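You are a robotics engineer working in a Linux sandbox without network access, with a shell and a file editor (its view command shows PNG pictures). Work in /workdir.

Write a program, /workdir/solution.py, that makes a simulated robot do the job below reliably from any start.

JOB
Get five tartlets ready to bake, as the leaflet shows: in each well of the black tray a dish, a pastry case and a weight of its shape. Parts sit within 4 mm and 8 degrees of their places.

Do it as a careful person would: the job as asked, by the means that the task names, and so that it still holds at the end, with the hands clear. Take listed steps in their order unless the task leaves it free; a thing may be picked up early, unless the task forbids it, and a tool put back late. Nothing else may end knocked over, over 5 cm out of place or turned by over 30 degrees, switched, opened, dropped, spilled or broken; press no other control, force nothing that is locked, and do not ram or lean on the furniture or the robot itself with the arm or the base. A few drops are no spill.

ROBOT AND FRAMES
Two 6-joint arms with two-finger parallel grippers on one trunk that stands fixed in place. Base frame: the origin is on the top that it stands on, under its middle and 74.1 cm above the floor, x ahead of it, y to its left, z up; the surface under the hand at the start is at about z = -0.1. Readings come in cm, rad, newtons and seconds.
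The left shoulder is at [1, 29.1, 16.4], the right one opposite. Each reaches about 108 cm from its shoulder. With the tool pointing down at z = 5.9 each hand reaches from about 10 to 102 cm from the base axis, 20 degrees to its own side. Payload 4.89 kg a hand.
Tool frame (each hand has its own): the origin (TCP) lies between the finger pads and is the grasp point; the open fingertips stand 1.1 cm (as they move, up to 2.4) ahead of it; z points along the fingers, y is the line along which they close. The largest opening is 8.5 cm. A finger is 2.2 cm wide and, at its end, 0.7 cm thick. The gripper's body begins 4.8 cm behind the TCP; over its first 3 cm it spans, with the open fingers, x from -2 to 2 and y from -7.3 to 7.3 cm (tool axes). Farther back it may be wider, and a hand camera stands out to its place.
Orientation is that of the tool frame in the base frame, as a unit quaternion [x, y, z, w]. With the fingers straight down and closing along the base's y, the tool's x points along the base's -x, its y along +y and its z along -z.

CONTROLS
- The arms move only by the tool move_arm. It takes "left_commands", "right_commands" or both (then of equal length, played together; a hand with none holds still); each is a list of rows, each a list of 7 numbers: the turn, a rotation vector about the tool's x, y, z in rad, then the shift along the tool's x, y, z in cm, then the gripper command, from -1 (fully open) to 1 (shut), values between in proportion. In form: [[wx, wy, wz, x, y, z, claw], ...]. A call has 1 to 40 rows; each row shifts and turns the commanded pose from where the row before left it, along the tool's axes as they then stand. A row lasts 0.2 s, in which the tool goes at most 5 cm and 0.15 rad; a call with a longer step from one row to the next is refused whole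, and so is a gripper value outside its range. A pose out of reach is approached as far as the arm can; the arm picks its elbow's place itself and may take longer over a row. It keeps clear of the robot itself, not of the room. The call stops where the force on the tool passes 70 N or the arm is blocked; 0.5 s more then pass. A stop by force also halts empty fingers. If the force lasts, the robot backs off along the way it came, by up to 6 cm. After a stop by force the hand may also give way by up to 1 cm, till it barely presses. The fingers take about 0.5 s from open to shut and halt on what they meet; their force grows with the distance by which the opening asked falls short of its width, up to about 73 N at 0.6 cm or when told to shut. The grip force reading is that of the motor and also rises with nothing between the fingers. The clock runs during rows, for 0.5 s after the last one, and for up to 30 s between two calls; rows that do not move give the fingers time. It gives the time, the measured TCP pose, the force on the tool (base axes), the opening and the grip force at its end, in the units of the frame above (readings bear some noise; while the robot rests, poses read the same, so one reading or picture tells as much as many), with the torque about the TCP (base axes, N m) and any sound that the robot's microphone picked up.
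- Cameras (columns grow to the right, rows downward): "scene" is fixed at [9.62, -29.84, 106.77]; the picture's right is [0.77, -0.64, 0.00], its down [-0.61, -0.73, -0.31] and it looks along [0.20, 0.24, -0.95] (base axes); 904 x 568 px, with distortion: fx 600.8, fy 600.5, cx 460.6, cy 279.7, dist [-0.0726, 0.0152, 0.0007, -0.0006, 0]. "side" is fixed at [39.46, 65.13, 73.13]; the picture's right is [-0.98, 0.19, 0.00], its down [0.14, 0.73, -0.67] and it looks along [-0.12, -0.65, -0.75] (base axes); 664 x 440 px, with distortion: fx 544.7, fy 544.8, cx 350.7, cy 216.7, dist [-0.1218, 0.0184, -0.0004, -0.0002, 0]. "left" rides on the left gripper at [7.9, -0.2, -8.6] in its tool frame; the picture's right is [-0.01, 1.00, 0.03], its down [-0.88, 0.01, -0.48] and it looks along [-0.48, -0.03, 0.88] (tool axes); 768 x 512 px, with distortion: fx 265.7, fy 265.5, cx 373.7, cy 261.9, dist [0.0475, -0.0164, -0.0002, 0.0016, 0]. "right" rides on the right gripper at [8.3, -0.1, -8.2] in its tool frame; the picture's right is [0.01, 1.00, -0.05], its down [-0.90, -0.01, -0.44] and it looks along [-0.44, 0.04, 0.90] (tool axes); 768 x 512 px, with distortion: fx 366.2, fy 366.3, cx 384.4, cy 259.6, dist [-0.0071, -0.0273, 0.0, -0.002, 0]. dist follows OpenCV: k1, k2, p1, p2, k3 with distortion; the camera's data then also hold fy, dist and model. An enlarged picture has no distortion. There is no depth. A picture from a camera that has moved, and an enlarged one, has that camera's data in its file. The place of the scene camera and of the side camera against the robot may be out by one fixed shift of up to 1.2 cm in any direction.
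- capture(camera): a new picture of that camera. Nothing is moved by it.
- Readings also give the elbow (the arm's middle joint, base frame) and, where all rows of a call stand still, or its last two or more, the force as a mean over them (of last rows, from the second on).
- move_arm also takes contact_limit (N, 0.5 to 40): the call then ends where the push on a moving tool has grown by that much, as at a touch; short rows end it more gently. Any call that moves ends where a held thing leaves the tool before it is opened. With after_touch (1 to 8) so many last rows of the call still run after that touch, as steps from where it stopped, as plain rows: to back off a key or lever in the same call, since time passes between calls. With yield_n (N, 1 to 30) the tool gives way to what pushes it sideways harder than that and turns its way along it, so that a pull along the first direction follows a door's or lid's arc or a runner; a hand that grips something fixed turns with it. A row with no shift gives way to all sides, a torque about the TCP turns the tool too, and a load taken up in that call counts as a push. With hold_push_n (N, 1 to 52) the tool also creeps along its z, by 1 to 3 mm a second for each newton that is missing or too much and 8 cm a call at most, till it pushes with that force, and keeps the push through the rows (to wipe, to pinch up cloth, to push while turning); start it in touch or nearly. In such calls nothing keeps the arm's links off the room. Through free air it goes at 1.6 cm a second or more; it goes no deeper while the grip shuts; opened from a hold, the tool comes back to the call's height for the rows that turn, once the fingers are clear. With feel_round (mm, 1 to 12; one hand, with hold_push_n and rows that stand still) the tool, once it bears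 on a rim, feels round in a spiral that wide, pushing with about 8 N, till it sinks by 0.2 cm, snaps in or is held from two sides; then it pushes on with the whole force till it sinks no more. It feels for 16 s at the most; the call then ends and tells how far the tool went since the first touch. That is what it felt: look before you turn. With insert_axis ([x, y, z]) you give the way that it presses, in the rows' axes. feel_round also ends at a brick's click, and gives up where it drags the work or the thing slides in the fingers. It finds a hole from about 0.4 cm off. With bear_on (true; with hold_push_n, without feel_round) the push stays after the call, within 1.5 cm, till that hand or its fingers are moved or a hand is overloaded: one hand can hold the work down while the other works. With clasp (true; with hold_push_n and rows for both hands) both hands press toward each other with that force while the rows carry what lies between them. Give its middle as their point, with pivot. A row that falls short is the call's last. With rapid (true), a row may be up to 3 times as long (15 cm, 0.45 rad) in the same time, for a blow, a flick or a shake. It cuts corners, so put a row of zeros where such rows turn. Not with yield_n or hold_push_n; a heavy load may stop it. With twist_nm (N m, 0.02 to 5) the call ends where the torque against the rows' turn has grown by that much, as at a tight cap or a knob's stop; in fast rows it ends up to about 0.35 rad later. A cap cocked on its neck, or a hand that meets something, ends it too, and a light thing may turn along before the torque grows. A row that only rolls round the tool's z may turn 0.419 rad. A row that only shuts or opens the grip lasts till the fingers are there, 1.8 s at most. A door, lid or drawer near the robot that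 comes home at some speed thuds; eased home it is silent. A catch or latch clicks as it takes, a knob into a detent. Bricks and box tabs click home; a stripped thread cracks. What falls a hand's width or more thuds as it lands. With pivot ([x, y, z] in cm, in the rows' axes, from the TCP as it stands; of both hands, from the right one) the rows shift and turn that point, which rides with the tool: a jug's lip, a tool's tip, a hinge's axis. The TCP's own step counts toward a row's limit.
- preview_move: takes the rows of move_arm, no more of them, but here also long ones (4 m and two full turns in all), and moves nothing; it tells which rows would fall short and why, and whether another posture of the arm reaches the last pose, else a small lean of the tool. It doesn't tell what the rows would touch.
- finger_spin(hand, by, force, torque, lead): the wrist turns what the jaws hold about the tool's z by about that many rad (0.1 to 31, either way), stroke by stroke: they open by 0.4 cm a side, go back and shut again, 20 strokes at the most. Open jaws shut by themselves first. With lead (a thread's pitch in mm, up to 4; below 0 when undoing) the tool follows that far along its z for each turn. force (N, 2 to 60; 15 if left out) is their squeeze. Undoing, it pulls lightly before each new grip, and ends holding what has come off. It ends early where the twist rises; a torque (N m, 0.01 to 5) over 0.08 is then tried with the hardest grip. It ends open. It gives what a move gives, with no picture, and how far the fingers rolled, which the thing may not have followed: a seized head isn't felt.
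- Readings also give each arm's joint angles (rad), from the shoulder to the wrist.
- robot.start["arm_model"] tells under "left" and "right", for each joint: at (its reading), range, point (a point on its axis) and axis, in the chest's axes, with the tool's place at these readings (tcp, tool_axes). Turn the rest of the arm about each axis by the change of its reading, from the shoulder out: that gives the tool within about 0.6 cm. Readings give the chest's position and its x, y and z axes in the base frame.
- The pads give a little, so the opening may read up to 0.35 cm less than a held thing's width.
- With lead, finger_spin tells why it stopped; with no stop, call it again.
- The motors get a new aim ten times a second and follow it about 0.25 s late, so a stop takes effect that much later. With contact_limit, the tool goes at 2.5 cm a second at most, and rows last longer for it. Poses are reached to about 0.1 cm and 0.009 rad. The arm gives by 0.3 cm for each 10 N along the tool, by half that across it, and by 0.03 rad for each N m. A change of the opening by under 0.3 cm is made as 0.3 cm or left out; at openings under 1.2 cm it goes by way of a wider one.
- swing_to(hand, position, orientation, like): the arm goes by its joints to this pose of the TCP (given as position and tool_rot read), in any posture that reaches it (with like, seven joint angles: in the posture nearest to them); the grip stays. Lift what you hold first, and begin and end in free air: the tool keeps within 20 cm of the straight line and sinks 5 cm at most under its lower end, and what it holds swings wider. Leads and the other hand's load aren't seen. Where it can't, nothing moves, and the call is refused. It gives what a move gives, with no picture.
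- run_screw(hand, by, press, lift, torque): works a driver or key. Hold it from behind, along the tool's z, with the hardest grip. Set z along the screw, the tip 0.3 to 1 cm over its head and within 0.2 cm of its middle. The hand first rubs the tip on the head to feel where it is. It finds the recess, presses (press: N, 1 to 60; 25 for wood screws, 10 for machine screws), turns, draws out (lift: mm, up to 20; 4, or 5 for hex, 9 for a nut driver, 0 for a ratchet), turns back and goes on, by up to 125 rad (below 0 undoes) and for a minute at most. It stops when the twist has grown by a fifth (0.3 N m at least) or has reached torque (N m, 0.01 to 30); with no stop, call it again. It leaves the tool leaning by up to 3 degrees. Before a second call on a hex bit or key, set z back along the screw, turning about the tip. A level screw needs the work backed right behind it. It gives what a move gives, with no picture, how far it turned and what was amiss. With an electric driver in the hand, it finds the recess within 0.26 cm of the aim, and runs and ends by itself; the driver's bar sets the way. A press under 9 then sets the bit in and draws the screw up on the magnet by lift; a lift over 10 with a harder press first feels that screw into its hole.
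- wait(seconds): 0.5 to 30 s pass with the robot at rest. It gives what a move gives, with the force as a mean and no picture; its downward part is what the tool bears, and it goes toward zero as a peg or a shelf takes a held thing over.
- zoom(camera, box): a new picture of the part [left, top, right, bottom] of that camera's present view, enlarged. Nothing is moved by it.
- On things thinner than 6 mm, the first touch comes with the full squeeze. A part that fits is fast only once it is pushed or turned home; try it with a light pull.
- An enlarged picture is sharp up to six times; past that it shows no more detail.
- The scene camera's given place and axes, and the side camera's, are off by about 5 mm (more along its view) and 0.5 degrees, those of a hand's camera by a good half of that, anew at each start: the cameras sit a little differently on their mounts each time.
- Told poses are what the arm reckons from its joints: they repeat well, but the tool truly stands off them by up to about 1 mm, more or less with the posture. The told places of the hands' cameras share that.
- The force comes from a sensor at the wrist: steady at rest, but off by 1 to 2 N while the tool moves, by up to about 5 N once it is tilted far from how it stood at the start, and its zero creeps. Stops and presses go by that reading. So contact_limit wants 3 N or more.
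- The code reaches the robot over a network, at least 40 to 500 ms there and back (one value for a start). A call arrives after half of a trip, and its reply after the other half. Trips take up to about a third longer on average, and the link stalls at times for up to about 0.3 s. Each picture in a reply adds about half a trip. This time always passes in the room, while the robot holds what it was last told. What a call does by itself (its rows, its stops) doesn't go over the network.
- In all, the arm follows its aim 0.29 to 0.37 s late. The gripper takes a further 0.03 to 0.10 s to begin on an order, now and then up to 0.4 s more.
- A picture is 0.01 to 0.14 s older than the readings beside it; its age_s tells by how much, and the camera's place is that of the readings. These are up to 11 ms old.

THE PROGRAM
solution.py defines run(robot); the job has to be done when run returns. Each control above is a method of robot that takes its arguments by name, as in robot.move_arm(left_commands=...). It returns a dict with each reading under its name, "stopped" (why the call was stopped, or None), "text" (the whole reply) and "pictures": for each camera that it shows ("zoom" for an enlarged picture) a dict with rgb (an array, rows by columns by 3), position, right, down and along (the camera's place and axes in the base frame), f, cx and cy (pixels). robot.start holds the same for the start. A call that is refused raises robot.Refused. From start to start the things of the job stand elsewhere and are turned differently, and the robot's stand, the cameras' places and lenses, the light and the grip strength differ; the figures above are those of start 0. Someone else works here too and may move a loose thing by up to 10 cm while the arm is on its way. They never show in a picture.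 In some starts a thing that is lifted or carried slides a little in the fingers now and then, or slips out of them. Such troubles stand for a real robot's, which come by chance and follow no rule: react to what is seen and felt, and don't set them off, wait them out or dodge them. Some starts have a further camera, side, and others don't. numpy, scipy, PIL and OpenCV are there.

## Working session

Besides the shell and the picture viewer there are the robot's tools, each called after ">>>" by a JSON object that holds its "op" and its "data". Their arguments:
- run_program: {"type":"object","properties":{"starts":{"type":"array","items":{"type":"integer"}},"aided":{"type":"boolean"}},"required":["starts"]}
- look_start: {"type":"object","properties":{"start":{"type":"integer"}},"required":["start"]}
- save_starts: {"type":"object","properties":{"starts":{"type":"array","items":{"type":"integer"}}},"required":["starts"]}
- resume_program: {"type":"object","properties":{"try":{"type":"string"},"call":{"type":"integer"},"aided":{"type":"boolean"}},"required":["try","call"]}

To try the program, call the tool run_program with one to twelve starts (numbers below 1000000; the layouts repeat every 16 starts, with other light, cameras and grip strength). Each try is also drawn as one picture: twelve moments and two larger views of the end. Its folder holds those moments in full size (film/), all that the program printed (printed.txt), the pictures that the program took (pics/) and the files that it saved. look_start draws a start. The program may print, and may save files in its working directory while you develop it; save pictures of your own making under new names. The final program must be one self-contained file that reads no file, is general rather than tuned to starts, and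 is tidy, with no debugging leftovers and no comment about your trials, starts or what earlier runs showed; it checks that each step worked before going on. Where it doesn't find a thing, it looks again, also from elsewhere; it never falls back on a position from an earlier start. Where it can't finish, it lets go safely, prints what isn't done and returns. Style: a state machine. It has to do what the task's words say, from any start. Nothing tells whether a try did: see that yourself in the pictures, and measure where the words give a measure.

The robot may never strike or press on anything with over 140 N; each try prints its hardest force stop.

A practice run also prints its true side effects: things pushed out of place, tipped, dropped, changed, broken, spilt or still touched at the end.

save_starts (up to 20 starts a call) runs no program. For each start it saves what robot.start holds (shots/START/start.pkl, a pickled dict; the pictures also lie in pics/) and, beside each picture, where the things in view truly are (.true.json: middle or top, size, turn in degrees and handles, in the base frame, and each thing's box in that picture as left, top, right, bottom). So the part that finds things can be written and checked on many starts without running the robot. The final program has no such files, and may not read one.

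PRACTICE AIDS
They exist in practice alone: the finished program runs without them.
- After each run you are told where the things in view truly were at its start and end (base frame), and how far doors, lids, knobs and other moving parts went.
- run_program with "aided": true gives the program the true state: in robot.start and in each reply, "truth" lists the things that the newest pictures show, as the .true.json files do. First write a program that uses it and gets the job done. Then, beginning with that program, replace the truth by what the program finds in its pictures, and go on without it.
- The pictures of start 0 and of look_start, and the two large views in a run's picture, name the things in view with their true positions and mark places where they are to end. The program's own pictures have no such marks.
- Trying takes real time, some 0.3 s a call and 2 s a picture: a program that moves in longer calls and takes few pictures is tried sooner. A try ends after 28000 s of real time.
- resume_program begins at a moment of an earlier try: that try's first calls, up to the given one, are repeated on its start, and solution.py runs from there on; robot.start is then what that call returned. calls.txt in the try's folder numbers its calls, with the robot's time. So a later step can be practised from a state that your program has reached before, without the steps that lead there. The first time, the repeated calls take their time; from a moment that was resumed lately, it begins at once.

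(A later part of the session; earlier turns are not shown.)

>>> {"op": "run_program", "data": {"starts": [64,73], "aided": true}}

```text
start 64: the program ran to its end; ended at 243 s after 153 calls; force stops 0; side effects: none; picture: runs/013_start64/film.png
truly, at the start (base frame, cm): tartlet tray middle [26.7, -12.9, 0.5], turned -86.0 degrees; round tartlet dish middle [37.0, 16.3, 1.9], turned 141.0 degrees; round pastry case middle [38.0, -42.7, 2.1], turned -34.0 degrees; round pastry weight middle [43.1, 2.1, 2.8], turned -159.0 degrees; round tartlet dish middle [23.2, 32.1, 1.9], turned 16.0 degrees; round pastry case middle [34.0, -51.2, 2.1], turned -79.0 degrees; round pastry weight middle [42.3, -8.7, 2.8], turned 99.0 degrees; round tartlet dish middle [28.2, 7.4, 1.9], turned -28.0 degrees; round pastry case middle [19.7, -35.9, 1.1], turned -172.0 degrees; round pastry weight middle [42.3, -3.2, 2.8], turned 69.0 degrees; square tartlet dish middle [31.5, 32.1, 1.9], turned 64.0 degrees; square pastry case middle [27.7, -44.6, 2.1], turned 30.0 degrees; square pastry weight middle [44.3, -23.1, 2.8], turned 172.0 degrees; square tartlet dish middle [13.3, 29.9, 0.9], turned -142.0 degrees; square pastry case middle [19.0, -44.6, 1.1], turned 97.0 degrees; square pastry weight middle [43.3, -17.5, 2.8], turned 154.0 degrees
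truly, at the end (base frame, cm): tartlet tray middle [26.7, -12.9, 0.5], turned -86.0 degrees; round tartlet dish middle [37.0, 16.3, 1.9], turned 141.0 degrees; round pastry case middle [38.9, -42.8, 2.1], turned -32.0 degrees; round pastry weight middle [43.1, 2.1, 2.8], turned -159.0 degrees; round tartlet dish middle [23.2, 32.1, 1.9], turned 16.0 degrees; round pastry case middle [33.7, -45.1, 2.1], turned -64.0 degrees; round pastry weight middle [39.1, -6.4, 2.4], turned 94.0 degrees; round tartlet dish middle [23.5, 1.7, 1.6], turned 26.0 degrees; round pastry case middle [19.7, -35.9, 1.1], turned -172.0 degrees; round pastry weight middle [42.3, -3.2, 2.8], turned 69.0 degrees; square tartlet dish middle [33.9, 31.0, 1.9], turned 62.0 degrees; square pastry case middle [26.5, -41.9, 2.1], turned 31.0 degrees; square pastry weight middle [44.3, -23.1, 2.8], turned 172.0 degrees; square tartlet dish middle [13.3, 29.9, 0.9], turned -142.0 degrees; square pastry case middle [19.0, -44.6, 1.1], turned 97.0 degrees; square pastry weight middle [40.8, -16.3, 2.8], turned 155.0 degrees

start 73: the program ran to its end; ended at 209 s after 138 calls; force stops 0; side effects: none; picture: runs/013_start73/film.png
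truly, at the start (base frame, cm): tartlet tray middle [26.4, 1.6, 0.3], turned -103.0 degrees; round tartlet dish middle [40.5, 26.7, 1.8], turned 114.0 degrees; round pastry case middle [24.8, -20.1, 2.0], turned -157.0 degrees; round pastry weight middle [41.2, 13.0, 2.7], turned -62.0 degrees; round tartlet dish middle [22.1, -35.3, 1.8], turned -12.0 degrees; round pastry case middle [30.6, -35.5, 2.0], turned -2.0 degrees; round pastry weight middle [40.1, -6.8, 2.7], turned -171.0 degrees; round tartlet dish middle [19.6, 18.4, 0.8], turned -126.0 degrees; round pastry case middle [10.9, -16.2, 1.0], turned -163.0 degrees; round pastry weight middle [37.4, -13.1, 2.7], turned -78.0 degrees; square tartlet dish middle [37.4, 36.6, 1.8], turned -34.0 degrees; square pastry case middle [27.7, 42.2, 2.0], turned 119.0 degrees; square pastry weight middle [40.7, 7.2, 2.7], turned 117.0 degrees; square tartlet dish middle [17.1, 29.3, 0.8], turned 114.0 degrees; square pastry case middle [11.0, -25.2, 1.0], turned 155.0 degrees; square pastry weight middle [41.6, 1.1, 2.7], turned -40.0 degrees
truly, at the end (base frame, cm): tartlet tray middle [26.4, 1.6, 0.3], turned -103.0 degrees; round tartlet dish middle [39.2, 24.2, 1.8], turned 117.0 degrees; round pastry case middle [24.8, -20.1, 2.0], turned -157.0 degrees; round pastry weight middle [41.2, 13.0, 2.7], turned -62.0 degrees; round tartlet dish middle [22.1, -35.3, 1.8], turned -12.0 degrees; round pastry case middle [26.6, -29.0, 2.0], turned -2.0 degrees; round pastry weight middle [40.1, -6.8, 2.7], turned -171.0 degrees; round tartlet dish middle [19.6, 18.4, 0.8], turned -126.0 degrees; round pastry case middle [10.9, -16.2, 1.0], turned -163.0 degrees; round pastry weight middle [34.3, -11.7, 1.2],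 turned 115.0 degrees; square tartlet dish middle [37.3, 35.8, 1.8], turned -34.0 degrees; square pastry case middle [28.9, 40.1, 2.0], turned 120.0 degrees; square pastry weight middle [36.7, 5.3, 2.1], turned 87.0 degrees; square tartlet dish middle [17.1, 29.3, 0.8], turned 114.0 degrees; square pastry case middle [11.0, -25.2, 1.0], turned 155.0 degrees; square pastry weight middle [41.6, 1.1, 2.7], turned -40.0 degrees
Setback: the round case has to be found again: it isn't where it was.
```

```bash
cd /workdir; ls; cat mk.sh; wc -l src/*.py; cat src/a_things.py src/b_vision.py
```

```text
dev
mk.sh
pics
runs
shots
solution.py
src
src_v1
start0
#!/bin/bash
# mk.sh [final | extra dev files]
cd /workdir
if [ "$1" = final ]; then cat src/[a-f]_*.py > solution.py; else cat src/[a-f]_*.py dev/rec.py dev/trace.py "$@" > solution.py; fi
python3 -m py_compile solution.py && rm -rf __pycache__
  181 src/a_things.py
  172 src/b_vision.py
  152 src/c_find.py
  223 src/d_arm.py
  230 src/e_plan.py
  306 src/f_job.py
 1264 total
"""Gets five tartlets ready to bake: a dish, a pastry case and a weight in each well of the tray.

The hand cameras find every thing by fitting its outline to the edges in their pictures. A planner
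picks the arm and the grasp, and a state machine (class Job) does the leaflet's steps in their order
and checks each one. Lengths are in cm, angles in rad, and poses are 4 x 4 matrices in the base frame.
"""
import itertools
from dataclasses import dataclass, field
from enum import Enum, auto

import cv2
import numpy as np
from scipy.ndimage import gaussian_filter1d, maximum_filter
from scipy.optimize import least_squares
from scipy.spatial.transform import Rotation

# ---------------------------------------------------------------------------------------------
# Poses
# ---------------------------------------------------------------------------------------------

X, Y, Z = np.eye(3)


def pose_of(position=(0, 0, 0), turn=(0, 0, 0)):
    """The pose (or stack of poses) with this position and rotation vector."""
    position, turn = np.broadcast_arrays(np.asarray(position, float), np.asarray(turn, float))
    pose = np.tile(np.eye(4), position.shape[:-1] + (1, 1))
    pose[..., :3, :3] = Rotation.from_rotvec(turn.reshape(-1, 3).copy()).as_matrix().reshape(turn.shape + (3,))
    pose[..., :3, 3] = position
    return pose


def tool_pose(position, yaw, lean=0.0):
    """A tool that points down; a positive lean, about its closing axis, raises its camera."""
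    return pose_of(position, np.multiply.outer(yaw, Z)) @ pose_of(turn=np.multiply.outer(np.pi + lean, Y))


def shifted(pose, shift):
    return pose_of(shift) @ pose


def transform(pose, points):
    return points @ np.swapaxes(pose[..., :3, :3], -1, -2) + pose[..., None, :3, 3]


def between(a, b):
    """Pose b as seen from pose a."""
    return np.linalg.inv(a) @ b


def turn_of(pose):
    return Rotation.from_matrix(pose[..., :3, :3]).as_rotvec()


def yaw_of(pose):
    return np.arctan2(pose[..., 1, 0] - pose[..., 0, 1], pose[..., 0, 0] + pose[..., 1, 1])


def tilt_of(pose):
    return np.arccos(np.clip(np.abs(pose[..., 2, 2]), 0, 1))


def levelled(pose):
    return pose_of(pose[:3, 3], yaw_of(pose) * Z)


def wrap(angle, period=2 * np.pi):
    return (angle + period / 2) % period - period / 2


def norm(vectors):
    return np.linalg.norm(vectors, axis=-1)


def apart(a, b):
    """The distance between two poses, seen from above."""
    return norm(a[..., :2, 3] - b[..., :2, 3])


def segment_distance(points, a, b):
    along = np.sum((points - a) * (b - a), -1) / np.sum((b - a) ** 2, -1)
    return norm(points - a - np.clip(along, 0, 1)[..., None] * (b - a))


def outline_distance(xy, half, radius):
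    """Signed distance to a rectangle with round corners (a circle, if radius equals half)."""
    q = np.abs(xy) - half + np.asarray(radius)[..., None]
    return norm(np.maximum(q, 0)) + np.minimum(q.max(-1), 0) - radius


# ---------------------------------------------------------------------------------------------
# The things of the job. Each has its origin in the middle of its top.
# ---------------------------------------------------------------------------------------------

EDGE = np.dtype([("point", float, 3), ("normal", float, 3), ("centre", float, 3), ("half", float, 2),
                 ("radius", float), ("bright", float), ("trust", float), ("slopes", float, 2)])
ALL_ROUND, FAR_SIDE = (-np.inf, np.inf), (0.0, np.inf)


def outline(centre, half, radius, count, bright, trust=1.0, slopes=ALL_ROUND):
    """Points along a level outline. bright is +1 if it is lighter inside, -1 if darker, 0 if either.

    A point counts while the line of sight, going down, runs outward over it within the range of slopes.
    """
    radius = min(radius, np.min(half))
    angle = np.linspace(0, 2 * np.pi, 361) + 1e-6
    normal = np.c_[np.cos(angle), np.sin(angle)]
    point = np.sign(normal) * (np.asarray(half) - radius) + radius * normal
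    arc = np.r_[0, np.cumsum(norm(np.diff(point, axis=0)))]
    at = (np.arange(count) + 0.5) * arc[-1] / count
    edges = np.zeros(count, EDGE)
    for axis in (0, 1):
        edges["point"][:, axis] = np.interp(at, arc, point[:, axis])
        edges["normal"][:, axis] = np.interp(at, arc, normal[:, axis])
    edges["point"] += centre
    edges["centre"], edges["half"], edges["radius"] = centre, half, radius
    edges["bright"], edges["trust"], edges["slopes"] = bright, trust, slopes
    return edges


NO_BALLS = np.zeros((0, 4))


@dataclass(eq=False)
class Model:
    layer: str
    shape: str
    height: float
    edges: np.ndarray
    solids: list                  # prisms as (half width, corner radius, bottom, top); the widest first
    grip_width: float = 0.0
    blockers: np.ndarray = field(default_factory=NO_BALLS.copy)    # balls that can hide its own edges

    @property
    def name(self):
        return f"{self.shape} {self.layer}"

    @property
    def half(self):
        return self.solids[0][0]


def cup_model(layer, shape, width, height):
    """A tapered cup: its rim from outside, the near rim from inside, and its foot where that shows."""
    half, taper = width / 2, 0.6
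    corner = half if shape == "round" else 1.1
    edges = np.r_[outline((0, 0, -0.14), half - 0.02, corner - 0.02, 64, +1),
                  outline((0, 0, -0.04), half - 0.24, corner - 0.1, 64, -1, 0.8, (-np.inf, 0.1)),
                  outline((0, 0, -height), half - taper, corner - taper, 56, 0, 0.8, (-np.inf, -0.38))]
    return Model(layer, shape, height, edges, [(half, corner, -height, 0)], width)


def weight_model(shape, width):
    half, height, plate, knob = width / 2, 3.8, -2.92, 0.75
    corner = half if shape == "round" else 0.85
    edges = np.r_[outline((0, 0, plate), half - 0.05, corner - 0.05, 64, +1),
                  outline((0, 0, 0), knob - 0.09, knob - 0.09, 24, +1, trust=0.7)]
    blockers = np.array([[0, 0, z, 0.85] for z in (-0.5, -1.0, -1.5)] + [[0, 0, -2.4, 0.55]])
    return Model("weight", shape, height, edges, [(half, corner, -height, plate), (knob, knob, plate, 0)],
                 2 * knob, blockers)


def tray_model(filled=()):
    """The tray; what stands in the filled wells hides their edges, and some of its own."""
    mouths = [outline((x, y, 0), *WELL_MOUTH[shape], 24, -1, trust=0.6, slopes=FAR_SIDE)
              for well, (shape, x, y) in enumerate(WELLS) if well not in filled]
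    edges = np.concatenate([outline((0, 0, 0), TRAY_HALF, 1.3, 110, -1, slopes=FAR_SIDE), *mouths])
    blockers = np.reshape([(*WELLS[well][1:], 0.8, 3.1) for well in filled], (-1, 4))
    return Model("tray", "black", 1.1, edges, [(TRAY_HALF, 1.3, -1.1, 0)], blockers=blockers)


LAYERS = ("dish", "case", "weight")
MODELS = {(model.layer, model.shape): model for model in (
    cup_model("dish", "round", 5.9, 2.0), cup_model("dish", "square", 5.5, 2.0),
    cup_model("case", "round", 5.4, 2.4), cup_model("case", "square", 5.0, 2.4),
    weight_model("round", 3.9), weight_model("square", 3.5))}
SEAT_HEIGHT = {"dish": 1.33, "case": 2.08, "weight": 3.86}      # of a seated part's top over the tray's
WELLS = (("round", -8.8, 4.2), ("round", 0.0, 4.2), ("round", 8.8, 4.2),
         ("square", -4.4, -4.2), ("square", 4.4, -4.2))
WELL_MOUTH = {"round": (2.76, 2.76), "square": (2.57, 0.9)}     # half width and corner radius
TRAY_HALF = np.array([13.0, 8.0])


# ---------------------------------------------------------------------------------------------
# Fitting outlines to pictures
# ---------------------------------------------------------------------------------------------

EDGE_NOISE = 0.05


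def camera_pose(picture):
    axes = np.array([picture["right"], picture["down"], picture["along"]], float).T
    return pose_of(picture["position"], Rotation.from_matrix(axes).as_rotvec())


def spread(across, up, tilt, yaw):
    """How far a pose may be off: along its own axes, then about them."""
    return np.array([across, across, up, tilt, tilt, yaw], float)


class View:
    """An enlarged picture (which has no distortion) and the pose of its camera."""

    def __init__(self, picture, pose, blockers=NO_BALLS, cast=0.05):
        self.image = cv2.GaussianBlur(np.log(np.asarray(picture["rgb"], np.float32) + 25), (0, 0), 0.7)
        self.focal, self.centre = picture["f"], np.array([picture["cx"], picture["cy"]]) - 0.5
        self.pose, self.blockers, self.cast = pose, blockers, cast

    @property
    def eye(self):
        return self.pose[:3, 3]

    def project(self, points):
        local = (points - self.eye) @ self.pose[:3, :3]
        return local[..., :2] / np.maximum(local[..., 2:], 1e-3) * self.focal + self.centre

    def covers(self, points):
        pixels = self.project(points)
        return np.all((pixels > 2) & (pixels < np.array(self.image.shape[1::-1]) - 3), -1)

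    def shows(self, points, blockers=NO_BALLS):
        """Which points lie in the picture and behind none of the blocking balls."""
        balls = np.r_[self.blockers, blockers]
        crossed = segment_distance(balls[:, :3], self.eye, points[:, None]) < balls[:, 3]
        outside = norm(points[:, None] - balls[:, :3]) > balls[:, 3] + 0.3
        return self.covers(points) & ~np.any(crossed & outside, 1)

    def colours(self, points):
        """The logarithm of the colour at these points in space."""
        pixels = self.project(points).reshape(len(points), -1, 2).astype(np.float32)
        return cv2.remap(self.image, pixels, None, cv2.INTER_LINEAR,
                         borderMode=cv2.BORDER_REPLICATE).reshape(points.shape)

    def slide(self, point, height):
        """The point at this height that looks the same as the given one."""
        return self.eye + (point - self.eye) * (height - self.eye[2]) / (point[2] - self.eye[2])


@dataclass(eq=False)
class Sighting:
    """A model as fitted to one view. score is the share of its visible outline that edges confirm."""
    model: Model
    view: View
    pose: np.ndarray
    score: float = 0.0
    visible: float = 0.0
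    edges: np.ndarray = None
    rays: np.ndarray = None
    weights: np.ndarray = None


def misfit(edges, pose, scale, eye, rays):
    """How far outside its outline each ray passes."""
    start, rays = (eye - pose[:3, 3]) @ pose[:3, :3] / scale - edges["centre"], rays @ pose[:3, :3] / scale
    hit = start[:, :2] - rays[:, :2] * (start[:, 2] / np.minimum(rays[:, 2], -1e-3))[:, None]
    return outline_distance(hit, edges["half"], edges["radius"])


def find_edges(view, points, normals, tangents, bright, reach):
    """The four strongest edges that cross each normal within reach: their offsets and strengths."""
    step = max(0.02, 0.5 * np.median(norm(points - view.eye)) / view.focal)
    offsets = np.arange(-reach - 4 * step, reach + 4 * step, step)
    lanes = np.array([-2, -1, 0, 1, 2])[:, None] * 1.5 * step
    colours = np.exp(view.colours(points[:, None, None] + offsets[:, None, None] * normals[:, None, None]
                                  + lanes * tangents[:, None, None]))
    across = gaussian_filter1d(colours.mean(2), 1.2, axis=1, order=1)
    along = gaussian_filter1d(colours[:, :, 3] - colours[:, :, 1], 1.2, axis=1) / 3
    contrast, faint = norm(across) + 1e-4, 0.015 * colours.mean((2, 3))
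    agrees = -across.sum(-1) / (np.sqrt(3) * contrast) * bright[:, None]
    strength = contrast / (contrast + faint) * contrast ** 2 / (contrast ** 2 + 2 * norm(along) ** 2)
    strength *= np.clip(1 + 0.7 * agrees, 0.3, 1)
    before, here, after = contrast[:, :-2], contrast[:, 1:-1], contrast[:, 2:]
    strength = strength[:, 1:-1] * ((here > before) & (here >= after))
    exact = offsets[1:-1] + step * np.clip(0.5 * (after - before) / (2 * here - before - after + 1e-9), -1, 1)
    best = np.argsort(-strength, 1)[:, :4]
    return np.take_along_axis(exact, best, 1), np.take_along_axis(strength, best, 1)


def best_change(slopes, offsets, strengths, trust, done, limits, guesses):
    """The change of pose that the edges support best, and each point's edge and support after it.

    Each guess starts from a few edges drawn at random, and then settles on the edges near it.
    """
    count = len(slopes)
    rng = np.random.default_rng(0)
    rows = np.arange(count)
    outer = (slopes[:, :, None] * slopes[:, None]).reshape(count, -1)

    def solve(weights, targets, noise):
        pull = (noise / limits) ** 2
        matrix = (weights @ outer).reshape(-1, 6, 6) + np.diag(pull)
        return np.linalg.solve(matrix, (-(weights * targets) @ slopes - pull * done)[..., None])[..., 0]

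    def support(changes, noise):
        near = strengths * np.exp(-0.5 * ((offsets + (changes @ slopes.T)[..., None]) / noise) ** 2)
        return offsets[rows, near.argmax(-1)], near.max(-1)

    drawn = (strengths ** 2 * rng.random((guesses,) + strengths.shape)).argmax(-1)
    chosen = rng.random((guesses, count)) < rng.uniform(3, 9, (guesses, 1)) * trust / trust.sum()
    chosen[0] = False
    changes = solve(chosen * 1.0, offsets[rows, drawn], 2 * EDGE_NOISE)
    changes[0] = 0
    for noise in EDGE_NOISE * np.array([2, 1.5, 1.5, 1, 1]):
        targets, weights = support(changes, noise)
        changes = solve(weights * trust, targets, 2 * noise)
    targets, weights = support(changes, 1.3 * EDGE_NOISE)
    merit = weights @ trust / trust.sum() - 0.01 * np.sum(((done + changes) / limits) ** 2, 1)
    best = merit.argmax()
    return changes[best], targets[best], weights[best]


def match(view, model, pose, limits, reach, scale=1.0, guesses=150):
    """Fits the model to the edges that lie within reach of its outline at the given pose."""
    done = np.zeros(6)
    for reach, guesses in ((reach, guesses), (min(reach, 0.4), guesses // 3), (0.2, 1)):
        placed = pose @ np.diag(np.r_[scale * np.ones(3), 1])
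        points, normals = transform(placed, model.edges["point"]), model.edges["normal"] @ pose[:3, :3].T
        slope = np.sum(normals * (points - view.eye), 1) / np.maximum((view.eye - points) @ pose[:3, 2], 1e-3)
        clear = (slope > model.edges["slopes"][:, 0]) & (slope < model.edges["slopes"][:, 1])
        seen = clear & view.shows(points, np.c_[transform(placed, model.blockers[:, :3]), model.blockers[:, 3]])
        if seen.sum() < 16:
            return Sighting(model, view, pose)
        edges, points, normals = model.edges[seen], points[seen], normals[seen]
        offsets, strengths = find_edges(view, points, normals, np.cross(pose[:3, 2], normals),
                                        edges["bright"], reach)
        probes = pose @ pose_of(1e-3 * np.eye(7, 3), 1e-3 * np.eye(7, 3, -3))
        misfits = np.array([misfit(edges, probe, scale, view.eye, points - view.eye) for probe in probes])
        change, targets, weights = best_change((misfits[:6] - misfits[6]).T / 1e-3, offsets, strengths,
                                               edges["trust"], done, limits, guesses)
        done += change
        pose = pose @ pose_of(change[:3], change[3:])
    weights = weights * edges["trust"]
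    return Sighting(model, view, pose, weights.sum() / edges["trust"].sum(), seen.sum() / clear.sum(),
                    edges, points + targets[:, None] * normals - view.eye, weights)


def fuse(sightings, pose, limits, scale, scale_limit):
    """The pose and size that suit several sightings of one thing. Each camera may be a little off."""
    def unpack(x):
        return pose @ pose_of(x[:3] * limits[:3], x[3:6] * limits[3:]), scale + x[6] * scale_limit

    def residuals(x):
        misfits = misfit(edges, *unpack(x), eyes + x[7:].reshape(-1, 3)[owner] * doubts, rays)
        return np.r_[x, np.arcsinh(misfits / EDGE_NOISE) * weights]

    owner = np.repeat(range(len(sightings)), [len(sighting.edges) for sighting in sightings])
    edges = np.concatenate([sighting.edges for sighting in sightings])
    rays = np.concatenate([sighting.rays for sighting in sightings])
    weights = np.concatenate([np.sqrt(sighting.weights) / 2 for sighting in sightings])
    eyes = np.array([sighting.view.eye for sighting in sightings])[owner]
    doubts = 1.2e-4 * norm(eyes - pose[:3, 3])[:, None] ** 2
    start = np.zeros(7 + 3 * len(sightings))
    return unpack(least_squares(residuals, start, method="lm", ftol=1e-4, max_nfev=20 * len(start)).x)
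```

```bash
cd /workdir; cat src/c_find.py src/d_arm.py
```

```text
# ---------------------------------------------------------------------------------------------
# Finding things
# ---------------------------------------------------------------------------------------------

LEAST_SCORE = 0.42
PASTRY_WARMTH = 0.22


def propose(view, model, area, count):
    """Level poses within the area at which the view, seen from above, has edges like the model's."""
    is_tray = model.layer == "tray"
    cell = 0.3 if is_tray else 0.12
    turns = np.radians({"round": [0], "square": range(0, 90, 10)}.get(model.shape, range(0, 360, 4)))
    edges = model.edges[(model.edges["trust"] == 1) | is_tray][::2]
    margin = int(norm(edges["point"][:, :2]).max() / cell) + 2
    xs, ys = (np.arange(low - margin * cell, high + margin * cell, cell) for low, high in area.T)
    top = model.height + (-0.5 if is_tray else 0.3)
    grid = np.stack(np.broadcast_arrays(xs[:, None], ys, top + edges["point"][0, 2]), -1)
    by_x, by_y = np.gradient(cv2.GaussianBlur(view.colours(grid), (0, 0), 0.8), axis=(0, 1))
    doubled = np.sum((by_x + 1j * by_y) ** 2, -1) * view.covers(grid)
    doubled /= np.abs(doubled) + 0.04 * np.sqrt(np.abs(doubled)) + 1e-9
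    channels = [cv2.dilate(np.maximum(np.real(doubled * np.exp(-2j * np.pi * k / 12)), 0).astype(np.float32),
                           np.ones((3, 3))) ** 2 for k in range(12)]
    rows, columns = len(xs) - 2 * margin, len(ys) - 2 * margin
    best, best_turn = np.zeros((2, rows, columns), np.float32)
    for turn in turns:
        offsets = np.rint(transform(pose_of(turn=turn * Z), edges["point"])[:, :2] / cell).astype(int) + margin
        kinds = np.rint((np.arctan2(edges["normal"][:, 1], edges["normal"][:, 0]) + turn) * 12 / np.pi).astype(int)
        score = sum(channels[kind % 12][i:i + rows, j:j + columns] for (i, j), kind in zip(offsets, kinds))
        best_turn[score > best] = turn
        best = np.maximum(best, score)
    peaks = np.argwhere((best == maximum_filter(best, int(3 / cell))) & (best > 0.12 * len(edges)))
    peaks = sorted(peaks, key=lambda peak: -best[tuple(peak)])[:count]
    return [pose_of((xs[i + margin], ys[j + margin], top), best_turn[i, j] * Z) for i, j in peaks]


def warmth(sighting):
    """How much more red than blue the thing is within its main outline; about 0 for white and grey."""
    edges, view = sighting.model.edges[sighting.model.edges["trust"] == 1], sighting.view
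    inside = np.concatenate([edges["centre"] + share * (edges["point"] - edges["centre"]) for share in (0.5, 0.75)])
    points = transform(sighting.pose, inside)
    shown = view.shows(points)
    colours = view.colours(points[shown] if shown.any() else points)
    return np.percentile(colours[:, 0] - colours[:, 2], 65) - view.cast


def convincing(sighting, least_visible):
    layer = sighting.model.layer
    return (sighting.visible > least_visible and sighting.score > LEAST_SCORE
            and (layer == "tray" or (warmth(sighting) > PASTRY_WARMTH) == (layer == "case")))


def detect(view, models, area):
    """Sightings of all things of these models that the view shows within the area."""
    found = []
    for model in models:
        count, limits = (2, spread(0.6, 1.0, 0.005, 0.05)) if model.layer == "tray" else (8, spread(0.6, 1.2, 0.2, 0.1))
        sightings = [match(view, model, pose, limits, 0.9) for pose in propose(view, model, area, count)]
        found += [sighting for sighting in sightings if convincing(sighting, 0.7)]
    return found


@dataclass(eq=False)
class Thing:
    """A part or the tray. It keeps its sightings since it last moved, and the grasps that failed on it."""
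    model: Model
    pose: np.ndarray
    scale: float = 1.0
    sightings: list = field(default_factory=list)
    failed_grasps: list = field(default_factory=list)

    @property
    def evidence(self):
        return sum(sighting.score - 0.35 for sighting in self.sightings)

    @property
    def middle(self):
        return transform(self.pose, self.model.edges["centre"][:1])[0]

    def surroundings(self, margin):
        """The corners of a box round it."""
        half = np.max(self.model.half) + margin
        return self.pose[:3, 3] + list(itertools.product((-half, half), (-half, half), (-self.model.height, 0)))

    def gap_to(self, sighting):
        """How far from this thing the sighting seems to be."""
        seen = transform(sighting.pose, sighting.model.edges["centre"][:1])[0]
        return norm(sighting.view.slide(seen, self.middle[2]) - self.middle)

    def fused(self, sightings, pose):
        """The pose and size by these sightings. What is nearly level is taken as level."""
        size = (1.0, 0.015) if len(sightings) > 2 else (self.scale, 0.002)
        pose, scale = fuse(sightings, pose, spread(1, 1, 0.2, 0.2), *size)
        if tilt_of(pose) < 0.08:
            return fuse(sightings, levelled(pose), spread(1, 1, 5e-4, 0.2), *size)
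        return pose, scale

    def settle(self):
        self.pose, self.scale = self.fused(self.sightings, self.pose)

    def refit(self):
        """Fits a part anew, from level and from a tilt to each side, and keeps what suits all views best."""
        def fit(pose):
            scale, sightings = self.scale, []
            for limits, reach in ((spread(0.5, 0.5, 0.04, 0.1), 0.8), (spread(0.1, 0.15, 0.015, 0.02), 0.3)):
                sightings = [match(view, self.model, pose, limits, reach, scale, int(60 * reach)) for view in views]
                sightings = [sighting for sighting in sightings if sighting.score > 0.25]
                if sightings:
                    pose, scale = self.fused(sightings, pose)
            return sightings, pose, scale

        views = [sighting.view for sighting in self.sightings]
        upright = pose_of(-self.model.edges["centre"][0], yaw_of(self.pose) * Z)
        tilts = [0 * Z] + [0.35 * (np.cos(angle) * X + np.sin(angle) * Y) for angle in np.arange(8) * np.pi / 4]
        fits = [fit(self.pose)] + [fit(pose_of(self.middle, tilt) @ upright) for tilt in tilts]
        self.sightings, self.pose, self.scale = max(fits, key=lambda found: sum(each.score for each in found[0]))

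    def track(self, view):
        """Looks for the thing near its known pose, and refines that. Tells whether it is there."""
        is_tray = self.model.layer == "tray"
        limits = spread(0.4, 0.1, 0.002, 0.03) if is_tray else spread(0.4, 0.4, 0.12, 0.12)
        sighting = match(view, self.model, self.pose, limits, 0.9, self.scale)
        if not convincing(sighting, 0.2 if is_tray else 0.4):
            return False
        if self.gap_to(sighting) > 0.4 or norm(turn_of(between(self.pose, sighting.pose))) > limits[5]:
            self.pose, self.sightings = sighting.pose, []
        self.sightings = self.sightings[-4:] + [sighting]
        if is_tray or (len(self.sightings) > 2 and sighting.score > 0.6):
            self.settle()
        else:
            self.refit()
        return True


def gather(sightings):
    """The things behind sightings from several views, the surest first. No two parts share a place."""
    things = []
    for sighting in sorted(sightings, key=lambda sighting: -sighting.score):
        same = [thing for thing in things if thing.model is sighting.model and thing.gap_to(sighting) < 2.0]
        if not same:
            things.append(Thing(sighting.model, sighting.pose, sightings=[sighting]))
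        elif all(other.view is not sighting.view for other in same[0].sightings):
            if sighting.model.layer != "tray" or abs(yaw_of(between(same[0].pose, sighting.pose))) < 0.1:
                same[0].sightings.insert(0, sighting)
    kept = []
    for thing in sorted(things, key=lambda thing: -thing.evidence):
        rivals = [other for other in kept if (other.model.layer == "tray") == (thing.model.layer == "tray")]
        if all(other.gap_to(thing.sightings[-1]) > 2.0 for other in rivals):
            kept.append(thing)
    return kept


# ---------------------------------------------------------------------------------------------
# The arms
# ---------------------------------------------------------------------------------------------

SHOULDER_OFFSET, UPPER_ARM, FOREARM, FOREARM_OFFSET = 13.8, 42.5, 39.2, 0.7
WRIST_OFFSET, WRIST_LINK, TOOL_LENGTH = 13.4, 10.0, 24.2
FULL_OPENING, PAD_HALF_WIDTH = 8.5, 1.1
MAST = (13 * Z, np.array([-20.0, 0, 80]), 5.5)
TRUNK = ((-Z, 8 * Z, 5.5), (12 * Z - 8 * X, 12 * Z + 4.5 * X, 3.5), MAST)
MAX_ROWS, MAX_TURN = 40, 0.14

# The light side faces of the open finger pads, in a frame at the hand camera's place.
PAD_FRAME = np.array([[0, 0, 1, 8.0], [1, 0, 0, 0], [0, 1, 0, -8.5], [0, 0, 0, 1]])
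PADS = Model("pads", "open", 0.0,
             np.concatenate([outline((y, 7.585, -6.9), (0.255, 1.715), 0.02, 60, +1) for y in (-4.69, 4.69)]), [])


def fingertip(opening):
    """How far the fingertips stand ahead of the TCP at this opening."""
    return np.interp(opening, [1.2, 3.0, 4.3, 5.5, 7.0, 8.5], [2.41, 2.32, 2.18, 1.97, 1.61, 1.05])


def hand_balls(opening):
    """The hand's shape as balls (x, y, z, radius) in the tool frame."""
    tip, side = fingertip(opening), opening / 2
    finger = [(x, side + 0.35, tip - back, 0.4) for x in (-0.75, 0, 0.75) for back in (0.35, 1.0)]
    finger += [(x, side + 0.75, tip - back, 0.8) for x in (-0.4, 0.4) for back in (1.8, 3.0)]
    finger += [(0, side + 1.3, tip - 4.4, 1.4), (0, 0.6 * side + 3.0, -6.2, 2.0)]
    body = [(0, 0, -9, 4.2), (0, 0, -13, 4.2), (0, 0, -18, 4.5), (0, 0, -24, 5.0), (8.5, 0, -9.5, 3.0)]
    return np.r_[finger, np.multiply(finger, (1, -1, 1, 1)), body]


def line(a, b, count=8):
    """Poses on the straight way from a to b, both included."""
    share = np.linspace(0, 1, count)[:, None]
    change = between(a, b)
    return a @ pose_of(share * change[:3, 3], share * turn_of(change))


def arch(a, b, bend, long_way, count=28):
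    """Poses on a bent way from one tool pose to another; the tool turns the short or the long way round."""
    share = np.linspace(0, 1, count)[:, None]
    tilts = [np.cross(pose[:3, 2], Z) / np.sinc(tilt_of(pose) / np.pi) for pose in (a, b)]
    first, last = (yaw_of(pose_of(turn=-tilt) @ pose @ pose_of(turn=np.pi * Y)) for tilt, pose in zip(tilts, (a, b)))
    turn = wrap(last - first)
    turn -= long_way * np.copysign(2 * np.pi, turn)
    positions = a[:3, 3] + share * (b - a)[:3, 3] + np.sin(np.pi * share) ** 0.7 * bend
    return (pose_of(positions, tilts[0] + share * (tilts[1] - tilts[0]))
            @ tool_pose((0, 0, 0), first + share[:, 0] * turn))


def resample(path, step, turn, ease=False):
    """Poses along a path, no more than a step and a turn apart; ease starts and ends it gently."""
    moves = between(path[:-1], path[1:])
    shifts, turns = moves[:, :3, 3], turn_of(moves)
    effort = np.r_[0, np.cumsum(np.maximum(norm(shifts) / step, norm(turns) / turn) + 1e-9)]
    pace = np.ones(int(np.ceil(effort[-1])))
    if ease:
        pace = np.convolve(pace, np.ones(3))
    place = np.interp(np.r_[0, np.cumsum(pace)] / pace.sum() * effort[-1], effort, np.arange(len(path)))
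    index = np.minimum(place.astype(int), len(moves) - 1)
    share = (place - index)[:, None]
    return path[index] @ pose_of(share * shifts[index], share * turns[index])


class Camera:
    """Takes enlarged pictures of a region in space."""

    def __init__(self, robot, name):
        picture = robot.start["pictures"][name]
        self.robot, self.name, self.first_pose = robot, name, camera_pose(picture)
        self.focal, self.centre = picture["f"], np.array([picture["cx"], picture["cy"]])
        self.size = np.array(picture["rgb"].shape[1::-1])

    def enlarge(self, pose, points):
        """A picture of these points, from the camera standing at the given pose."""
        local = transform(np.linalg.inv(pose), points)
        pixels = np.clip(local[:, :2] / np.maximum(local[:, 2:], 1) * self.focal + self.centre, 0, self.size)
        half = self.size / 2 * np.clip(np.max(np.ptp(pixels, axis=0) / self.size), 0.25, 1)
        middle = np.clip((pixels.min(0) + pixels.max(0)) / 2, half, self.size - half)
        box = [int(round(value)) for value in np.r_[middle - half, middle + half]]
        return self.robot.zoom(camera=self.name, box=box)["pictures"]["zoom"]


class Arm:
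    """One arm with its gripper and camera. load is a ball round what it holds, in the tool frame."""

    def __init__(self, robot, name):
        model = robot.start["arm_model"][name]
        self.robot, self.name, self.reply = robot, name, robot.start
        self.hub = np.add(model["point"][0], robot.start["chest position"])
        self.inward = -np.sign(self.hub[1])
        self.ranges = np.delete(model["range"], 2, 0)
        self.opening = FULL_OPENING
        self.camera = Camera(robot, name)
        self.mount = between(self.pose, self.camera.first_pose)
        self.correction, self.cast, self.camera_measures = np.eye(4), 0.0, []
        self.ready_pose = tool_pose((36, -22 * self.inward, 30), 0.3 * self.inward)
        self.rest_pose = tool_pose((0, -23 * self.inward, 58), 1.1 * self.inward)
        self.other, self.load = None, NO_BALLS

    @property
    def pose(self):
        return pose_of(self.reply[f"{self.name}_position"],
                       Rotation.from_quat(self.reply[f"{self.name}_tool_rot"]).as_rotvec())

    @property
    def width(self):
        return self.reply[f"{self.name}_width"]

    @property
    def grip_force(self):
        return self.reply[f"{self.name}_gripper_force"]

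    @property
    def grip_region(self):
        return self.pose[:3, 3] + 4.5 * np.r_[np.eye(3), -np.eye(3)]

    def posture(self, poses):
        """For each tool pose: the joint angles, the shoulder's axis, and the upper arm and forearm."""
        tool_x, tool_z = poses[:, :3, 0], poses[:, :3, 2]
        wrist = poses[:, :3, 3] - TOOL_LENGTH * tool_z - self.hub
        heading = (np.arctan2(wrist[:, 1], wrist[:, 0])
                   - self.inward * np.arcsin(np.minimum(WRIST_OFFSET / norm(wrist[:, :2]), 1)))
        ahead = np.c_[np.cos(heading), np.sin(heading), 0 * heading]
        axis = self.inward * np.cross(Z, ahead)
        link = self.inward * np.cross(tool_z, axis)
        link /= norm(link)[:, None]
        out, up = np.sum((wrist - WRIST_LINK * link) * ahead, 1), (wrist - WRIST_LINK * link)[:, 2]
        elbow = np.arccos(np.clip((out ** 2 + up ** 2 - UPPER_ARM ** 2 - FOREARM ** 2)
                                  / (2 * UPPER_ARM * FOREARM), -1, 1))
        shoulder = np.arctan2(out, up) - np.arctan2(FOREARM * np.sin(elbow), UPPER_ARM + FOREARM * np.cos(elbow))
        pitch = np.arctan2(link[:, 2], np.sum(link * ahead, 1)) + shoulder + elbow
        swing = np.arccos(np.clip(-np.sum(axis * tool_z, 1), -1, 1))
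        roll = np.arctan2(np.sum(np.cross(tool_x, link) * tool_z, 1), -np.sum(link * tool_x, 1))
        joints = np.c_[self.inward * heading, shoulder, elbow, pitch, swing, self.inward * roll]
        upper, fore = (length * (np.sin(angle)[:, None] * ahead + np.cos(angle)[:, None] * Z)
                       for length, angle in ((UPPER_ARM, shoulder), (FOREARM, shoulder + elbow)))
        return joints, axis[:, None], upper[:, None], fore[:, None]

    def keep_out(self, axis, upper):
        """The capsules round this arm's foot, shoulder and upper arm that no hand may enter."""
        shoulder = self.hub + SHOULDER_OFFSET * axis
        return [(self.hub - 17.4 * Z, self.hub - 12 * Z, 10.5), (self.hub - 6.6 * Z, self.hub + Z, 8.5),
                (self.hub + 3 * axis, self.hub + 14.6 * axis, 8.2), (shoulder, shoulder + upper, 9.5)]

    def slack(self, poses, opening):
        """About how many cm each tool pose lies within the arm's reach, with the other arm at rest."""
        joints, axis, upper, fore = self.posture(poses)
        to_ends = np.minimum(joints - self.ranges[:, 0], self.ranges[:, 1] - joints).min(1)
        to_singular = np.minimum(joints[:, 2], np.pi / 2 - np.abs(joints[:, 4] - np.pi / 2)) - 0.4
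        tip, knuckle = opening / 2 + 0.2, opening / 4 + 3.0
        balls = np.array([(0, tip, 0.4, 0.7), (0, -tip, 0.4, 0.7), (0, knuckle, -5.2, 1.8),
                          (0, -knuckle, -5.2, 1.8), (0, 0, -10.6, 4.9), (0, 0, -17, 3.7),
                          (0, 0, -TOOL_LENGTH, 3.9), (7.9, 0, -10.5, 1.2)])
        hand = transform(poses, balls[:, :3])
        elbow = self.hub + upper + FOREARM_OFFSET * axis
        points = np.concatenate([hand, elbow + fore, elbow + fore + (WRIST_OFFSET - FOREARM_OFFSET) * axis], 1)
        radii = np.r_[balls[:, 3], 6.0, 4.3]
        resting = self.other.rest_pose[:3, 3]
        capsules = (self.keep_out(axis, upper) + [(resting + 4 * Z, resting + 25 * Z, 11.0), *TRUNK]
                    + self.other.keep_out(*self.other.posture(self.other.rest_pose[None])[1:3]))
        slacks = [(segment_distance(points, a, b) - radius - radii).min(1) for a, b, radius in capsules]
        slacks += [segment_distance(hand[:, -1:], elbow, elbow + fore)[:, 0] - 9.0,
                   segment_distance(self.hub + upper + SHOULDER_OFFSET * axis, *MAST[:2])[:, 0] - MAST[2] - 6.0,
                   20 * (to_ends - 0.05), 20 * to_singular, points[:, -2:, 2].min(1) - 14.0]
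        return np.min(slacks, 0)

    def commands(self, poses):
        moves = between(poses[:-1], poses[1:])
        claw = np.full(len(moves), np.clip(1 - 2 * self.opening / FULL_OPENING, -1, 1))
        return {f"{self.name}_commands": np.c_[turn_of(moves), moves[:, :3, 3], claw].tolist()}

    def can_reach(self, poses):
        """Asks the robot whether it reaches these poses in turn; the first is the present pose."""
        return "fall short" not in self.robot.preview_move(**self.commands(poses[:MAX_ROWS + 1]))["text"]

    def follow(self, path, step=4.5, **options):
        """Moves along a path that begins at the present pose. Tells whether the tool got to its end."""
        poses = resample(path, step, MAX_TURN, ease=step > 1)
        for first in range(0, len(poses) - 1, MAX_ROWS):
            piece = poses[first:first + MAX_ROWS + 1]
            self.reply = self.robot.move_arm(**self.commands(piece), **options)
            error = between(piece[-1], self.pose)
            if self.reply["stopped"] or norm(error[:3, 3]) > 0.35 or norm(turn_of(error)) > 0.04:
                return False
        return True

    def go(self, pose, step=4.5, **options):
        return self.follow(line(self.pose, pose), step, **options)

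    def set_opening(self, opening):
        opening = min(opening, FULL_OPENING)
        if abs(opening - self.opening) > 0.29:
            self.opening = opening
            self.reply = self.robot.move_arm(**self.commands(np.array([self.pose, self.pose])))

    def look(self, points):
        """A view of these points by the hand's camera."""
        picture = self.camera.enlarge(self.pose @ self.mount, points)
        told = camera_pose(picture)
        balls = np.r_[hand_balls(self.width)[:-1], self.load]
        balls[:, :3] = transform(told @ np.linalg.inv(self.mount), balls[:, :3])
        return View(picture, told @ self.correction, balls, self.cast)

    def tool_in(self, view):
        """The tool's pose when the hand's camera took this view."""
        return view.pose @ np.linalg.inv(self.mount @ self.correction)

    def measure_camera(self):
        """Corrects the camera's told pose, and finds its colour cast, by how it sees the open fingers."""
        corners = np.array([[PAD_HALF_WIDTH, y, z] for y in (-5.8, 5.8) for z in (-3.2, 2.5)])
        view = self.look(transform(self.pose, corners))
        view.blockers = NO_BALLS
        pads = self.tool_in(view) @ PAD_FRAME
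        sighting = match(view, PADS, pads, spread(0.35, 0.35, 0.004, 0.004), 1.2, guesses=300)
        if sighting.score > 0.6:
            found = self.correction @ between(view.pose, pads @ between(sighting.pose, view.pose))
            self.camera_measures.append(np.r_[found[:3, 3], turn_of(found), view.cast + warmth(sighting)])
            typical = np.median(self.camera_measures, 0)
            self.correction, self.cast = pose_of(typical[:3], typical[3:6]), typical[6]
```

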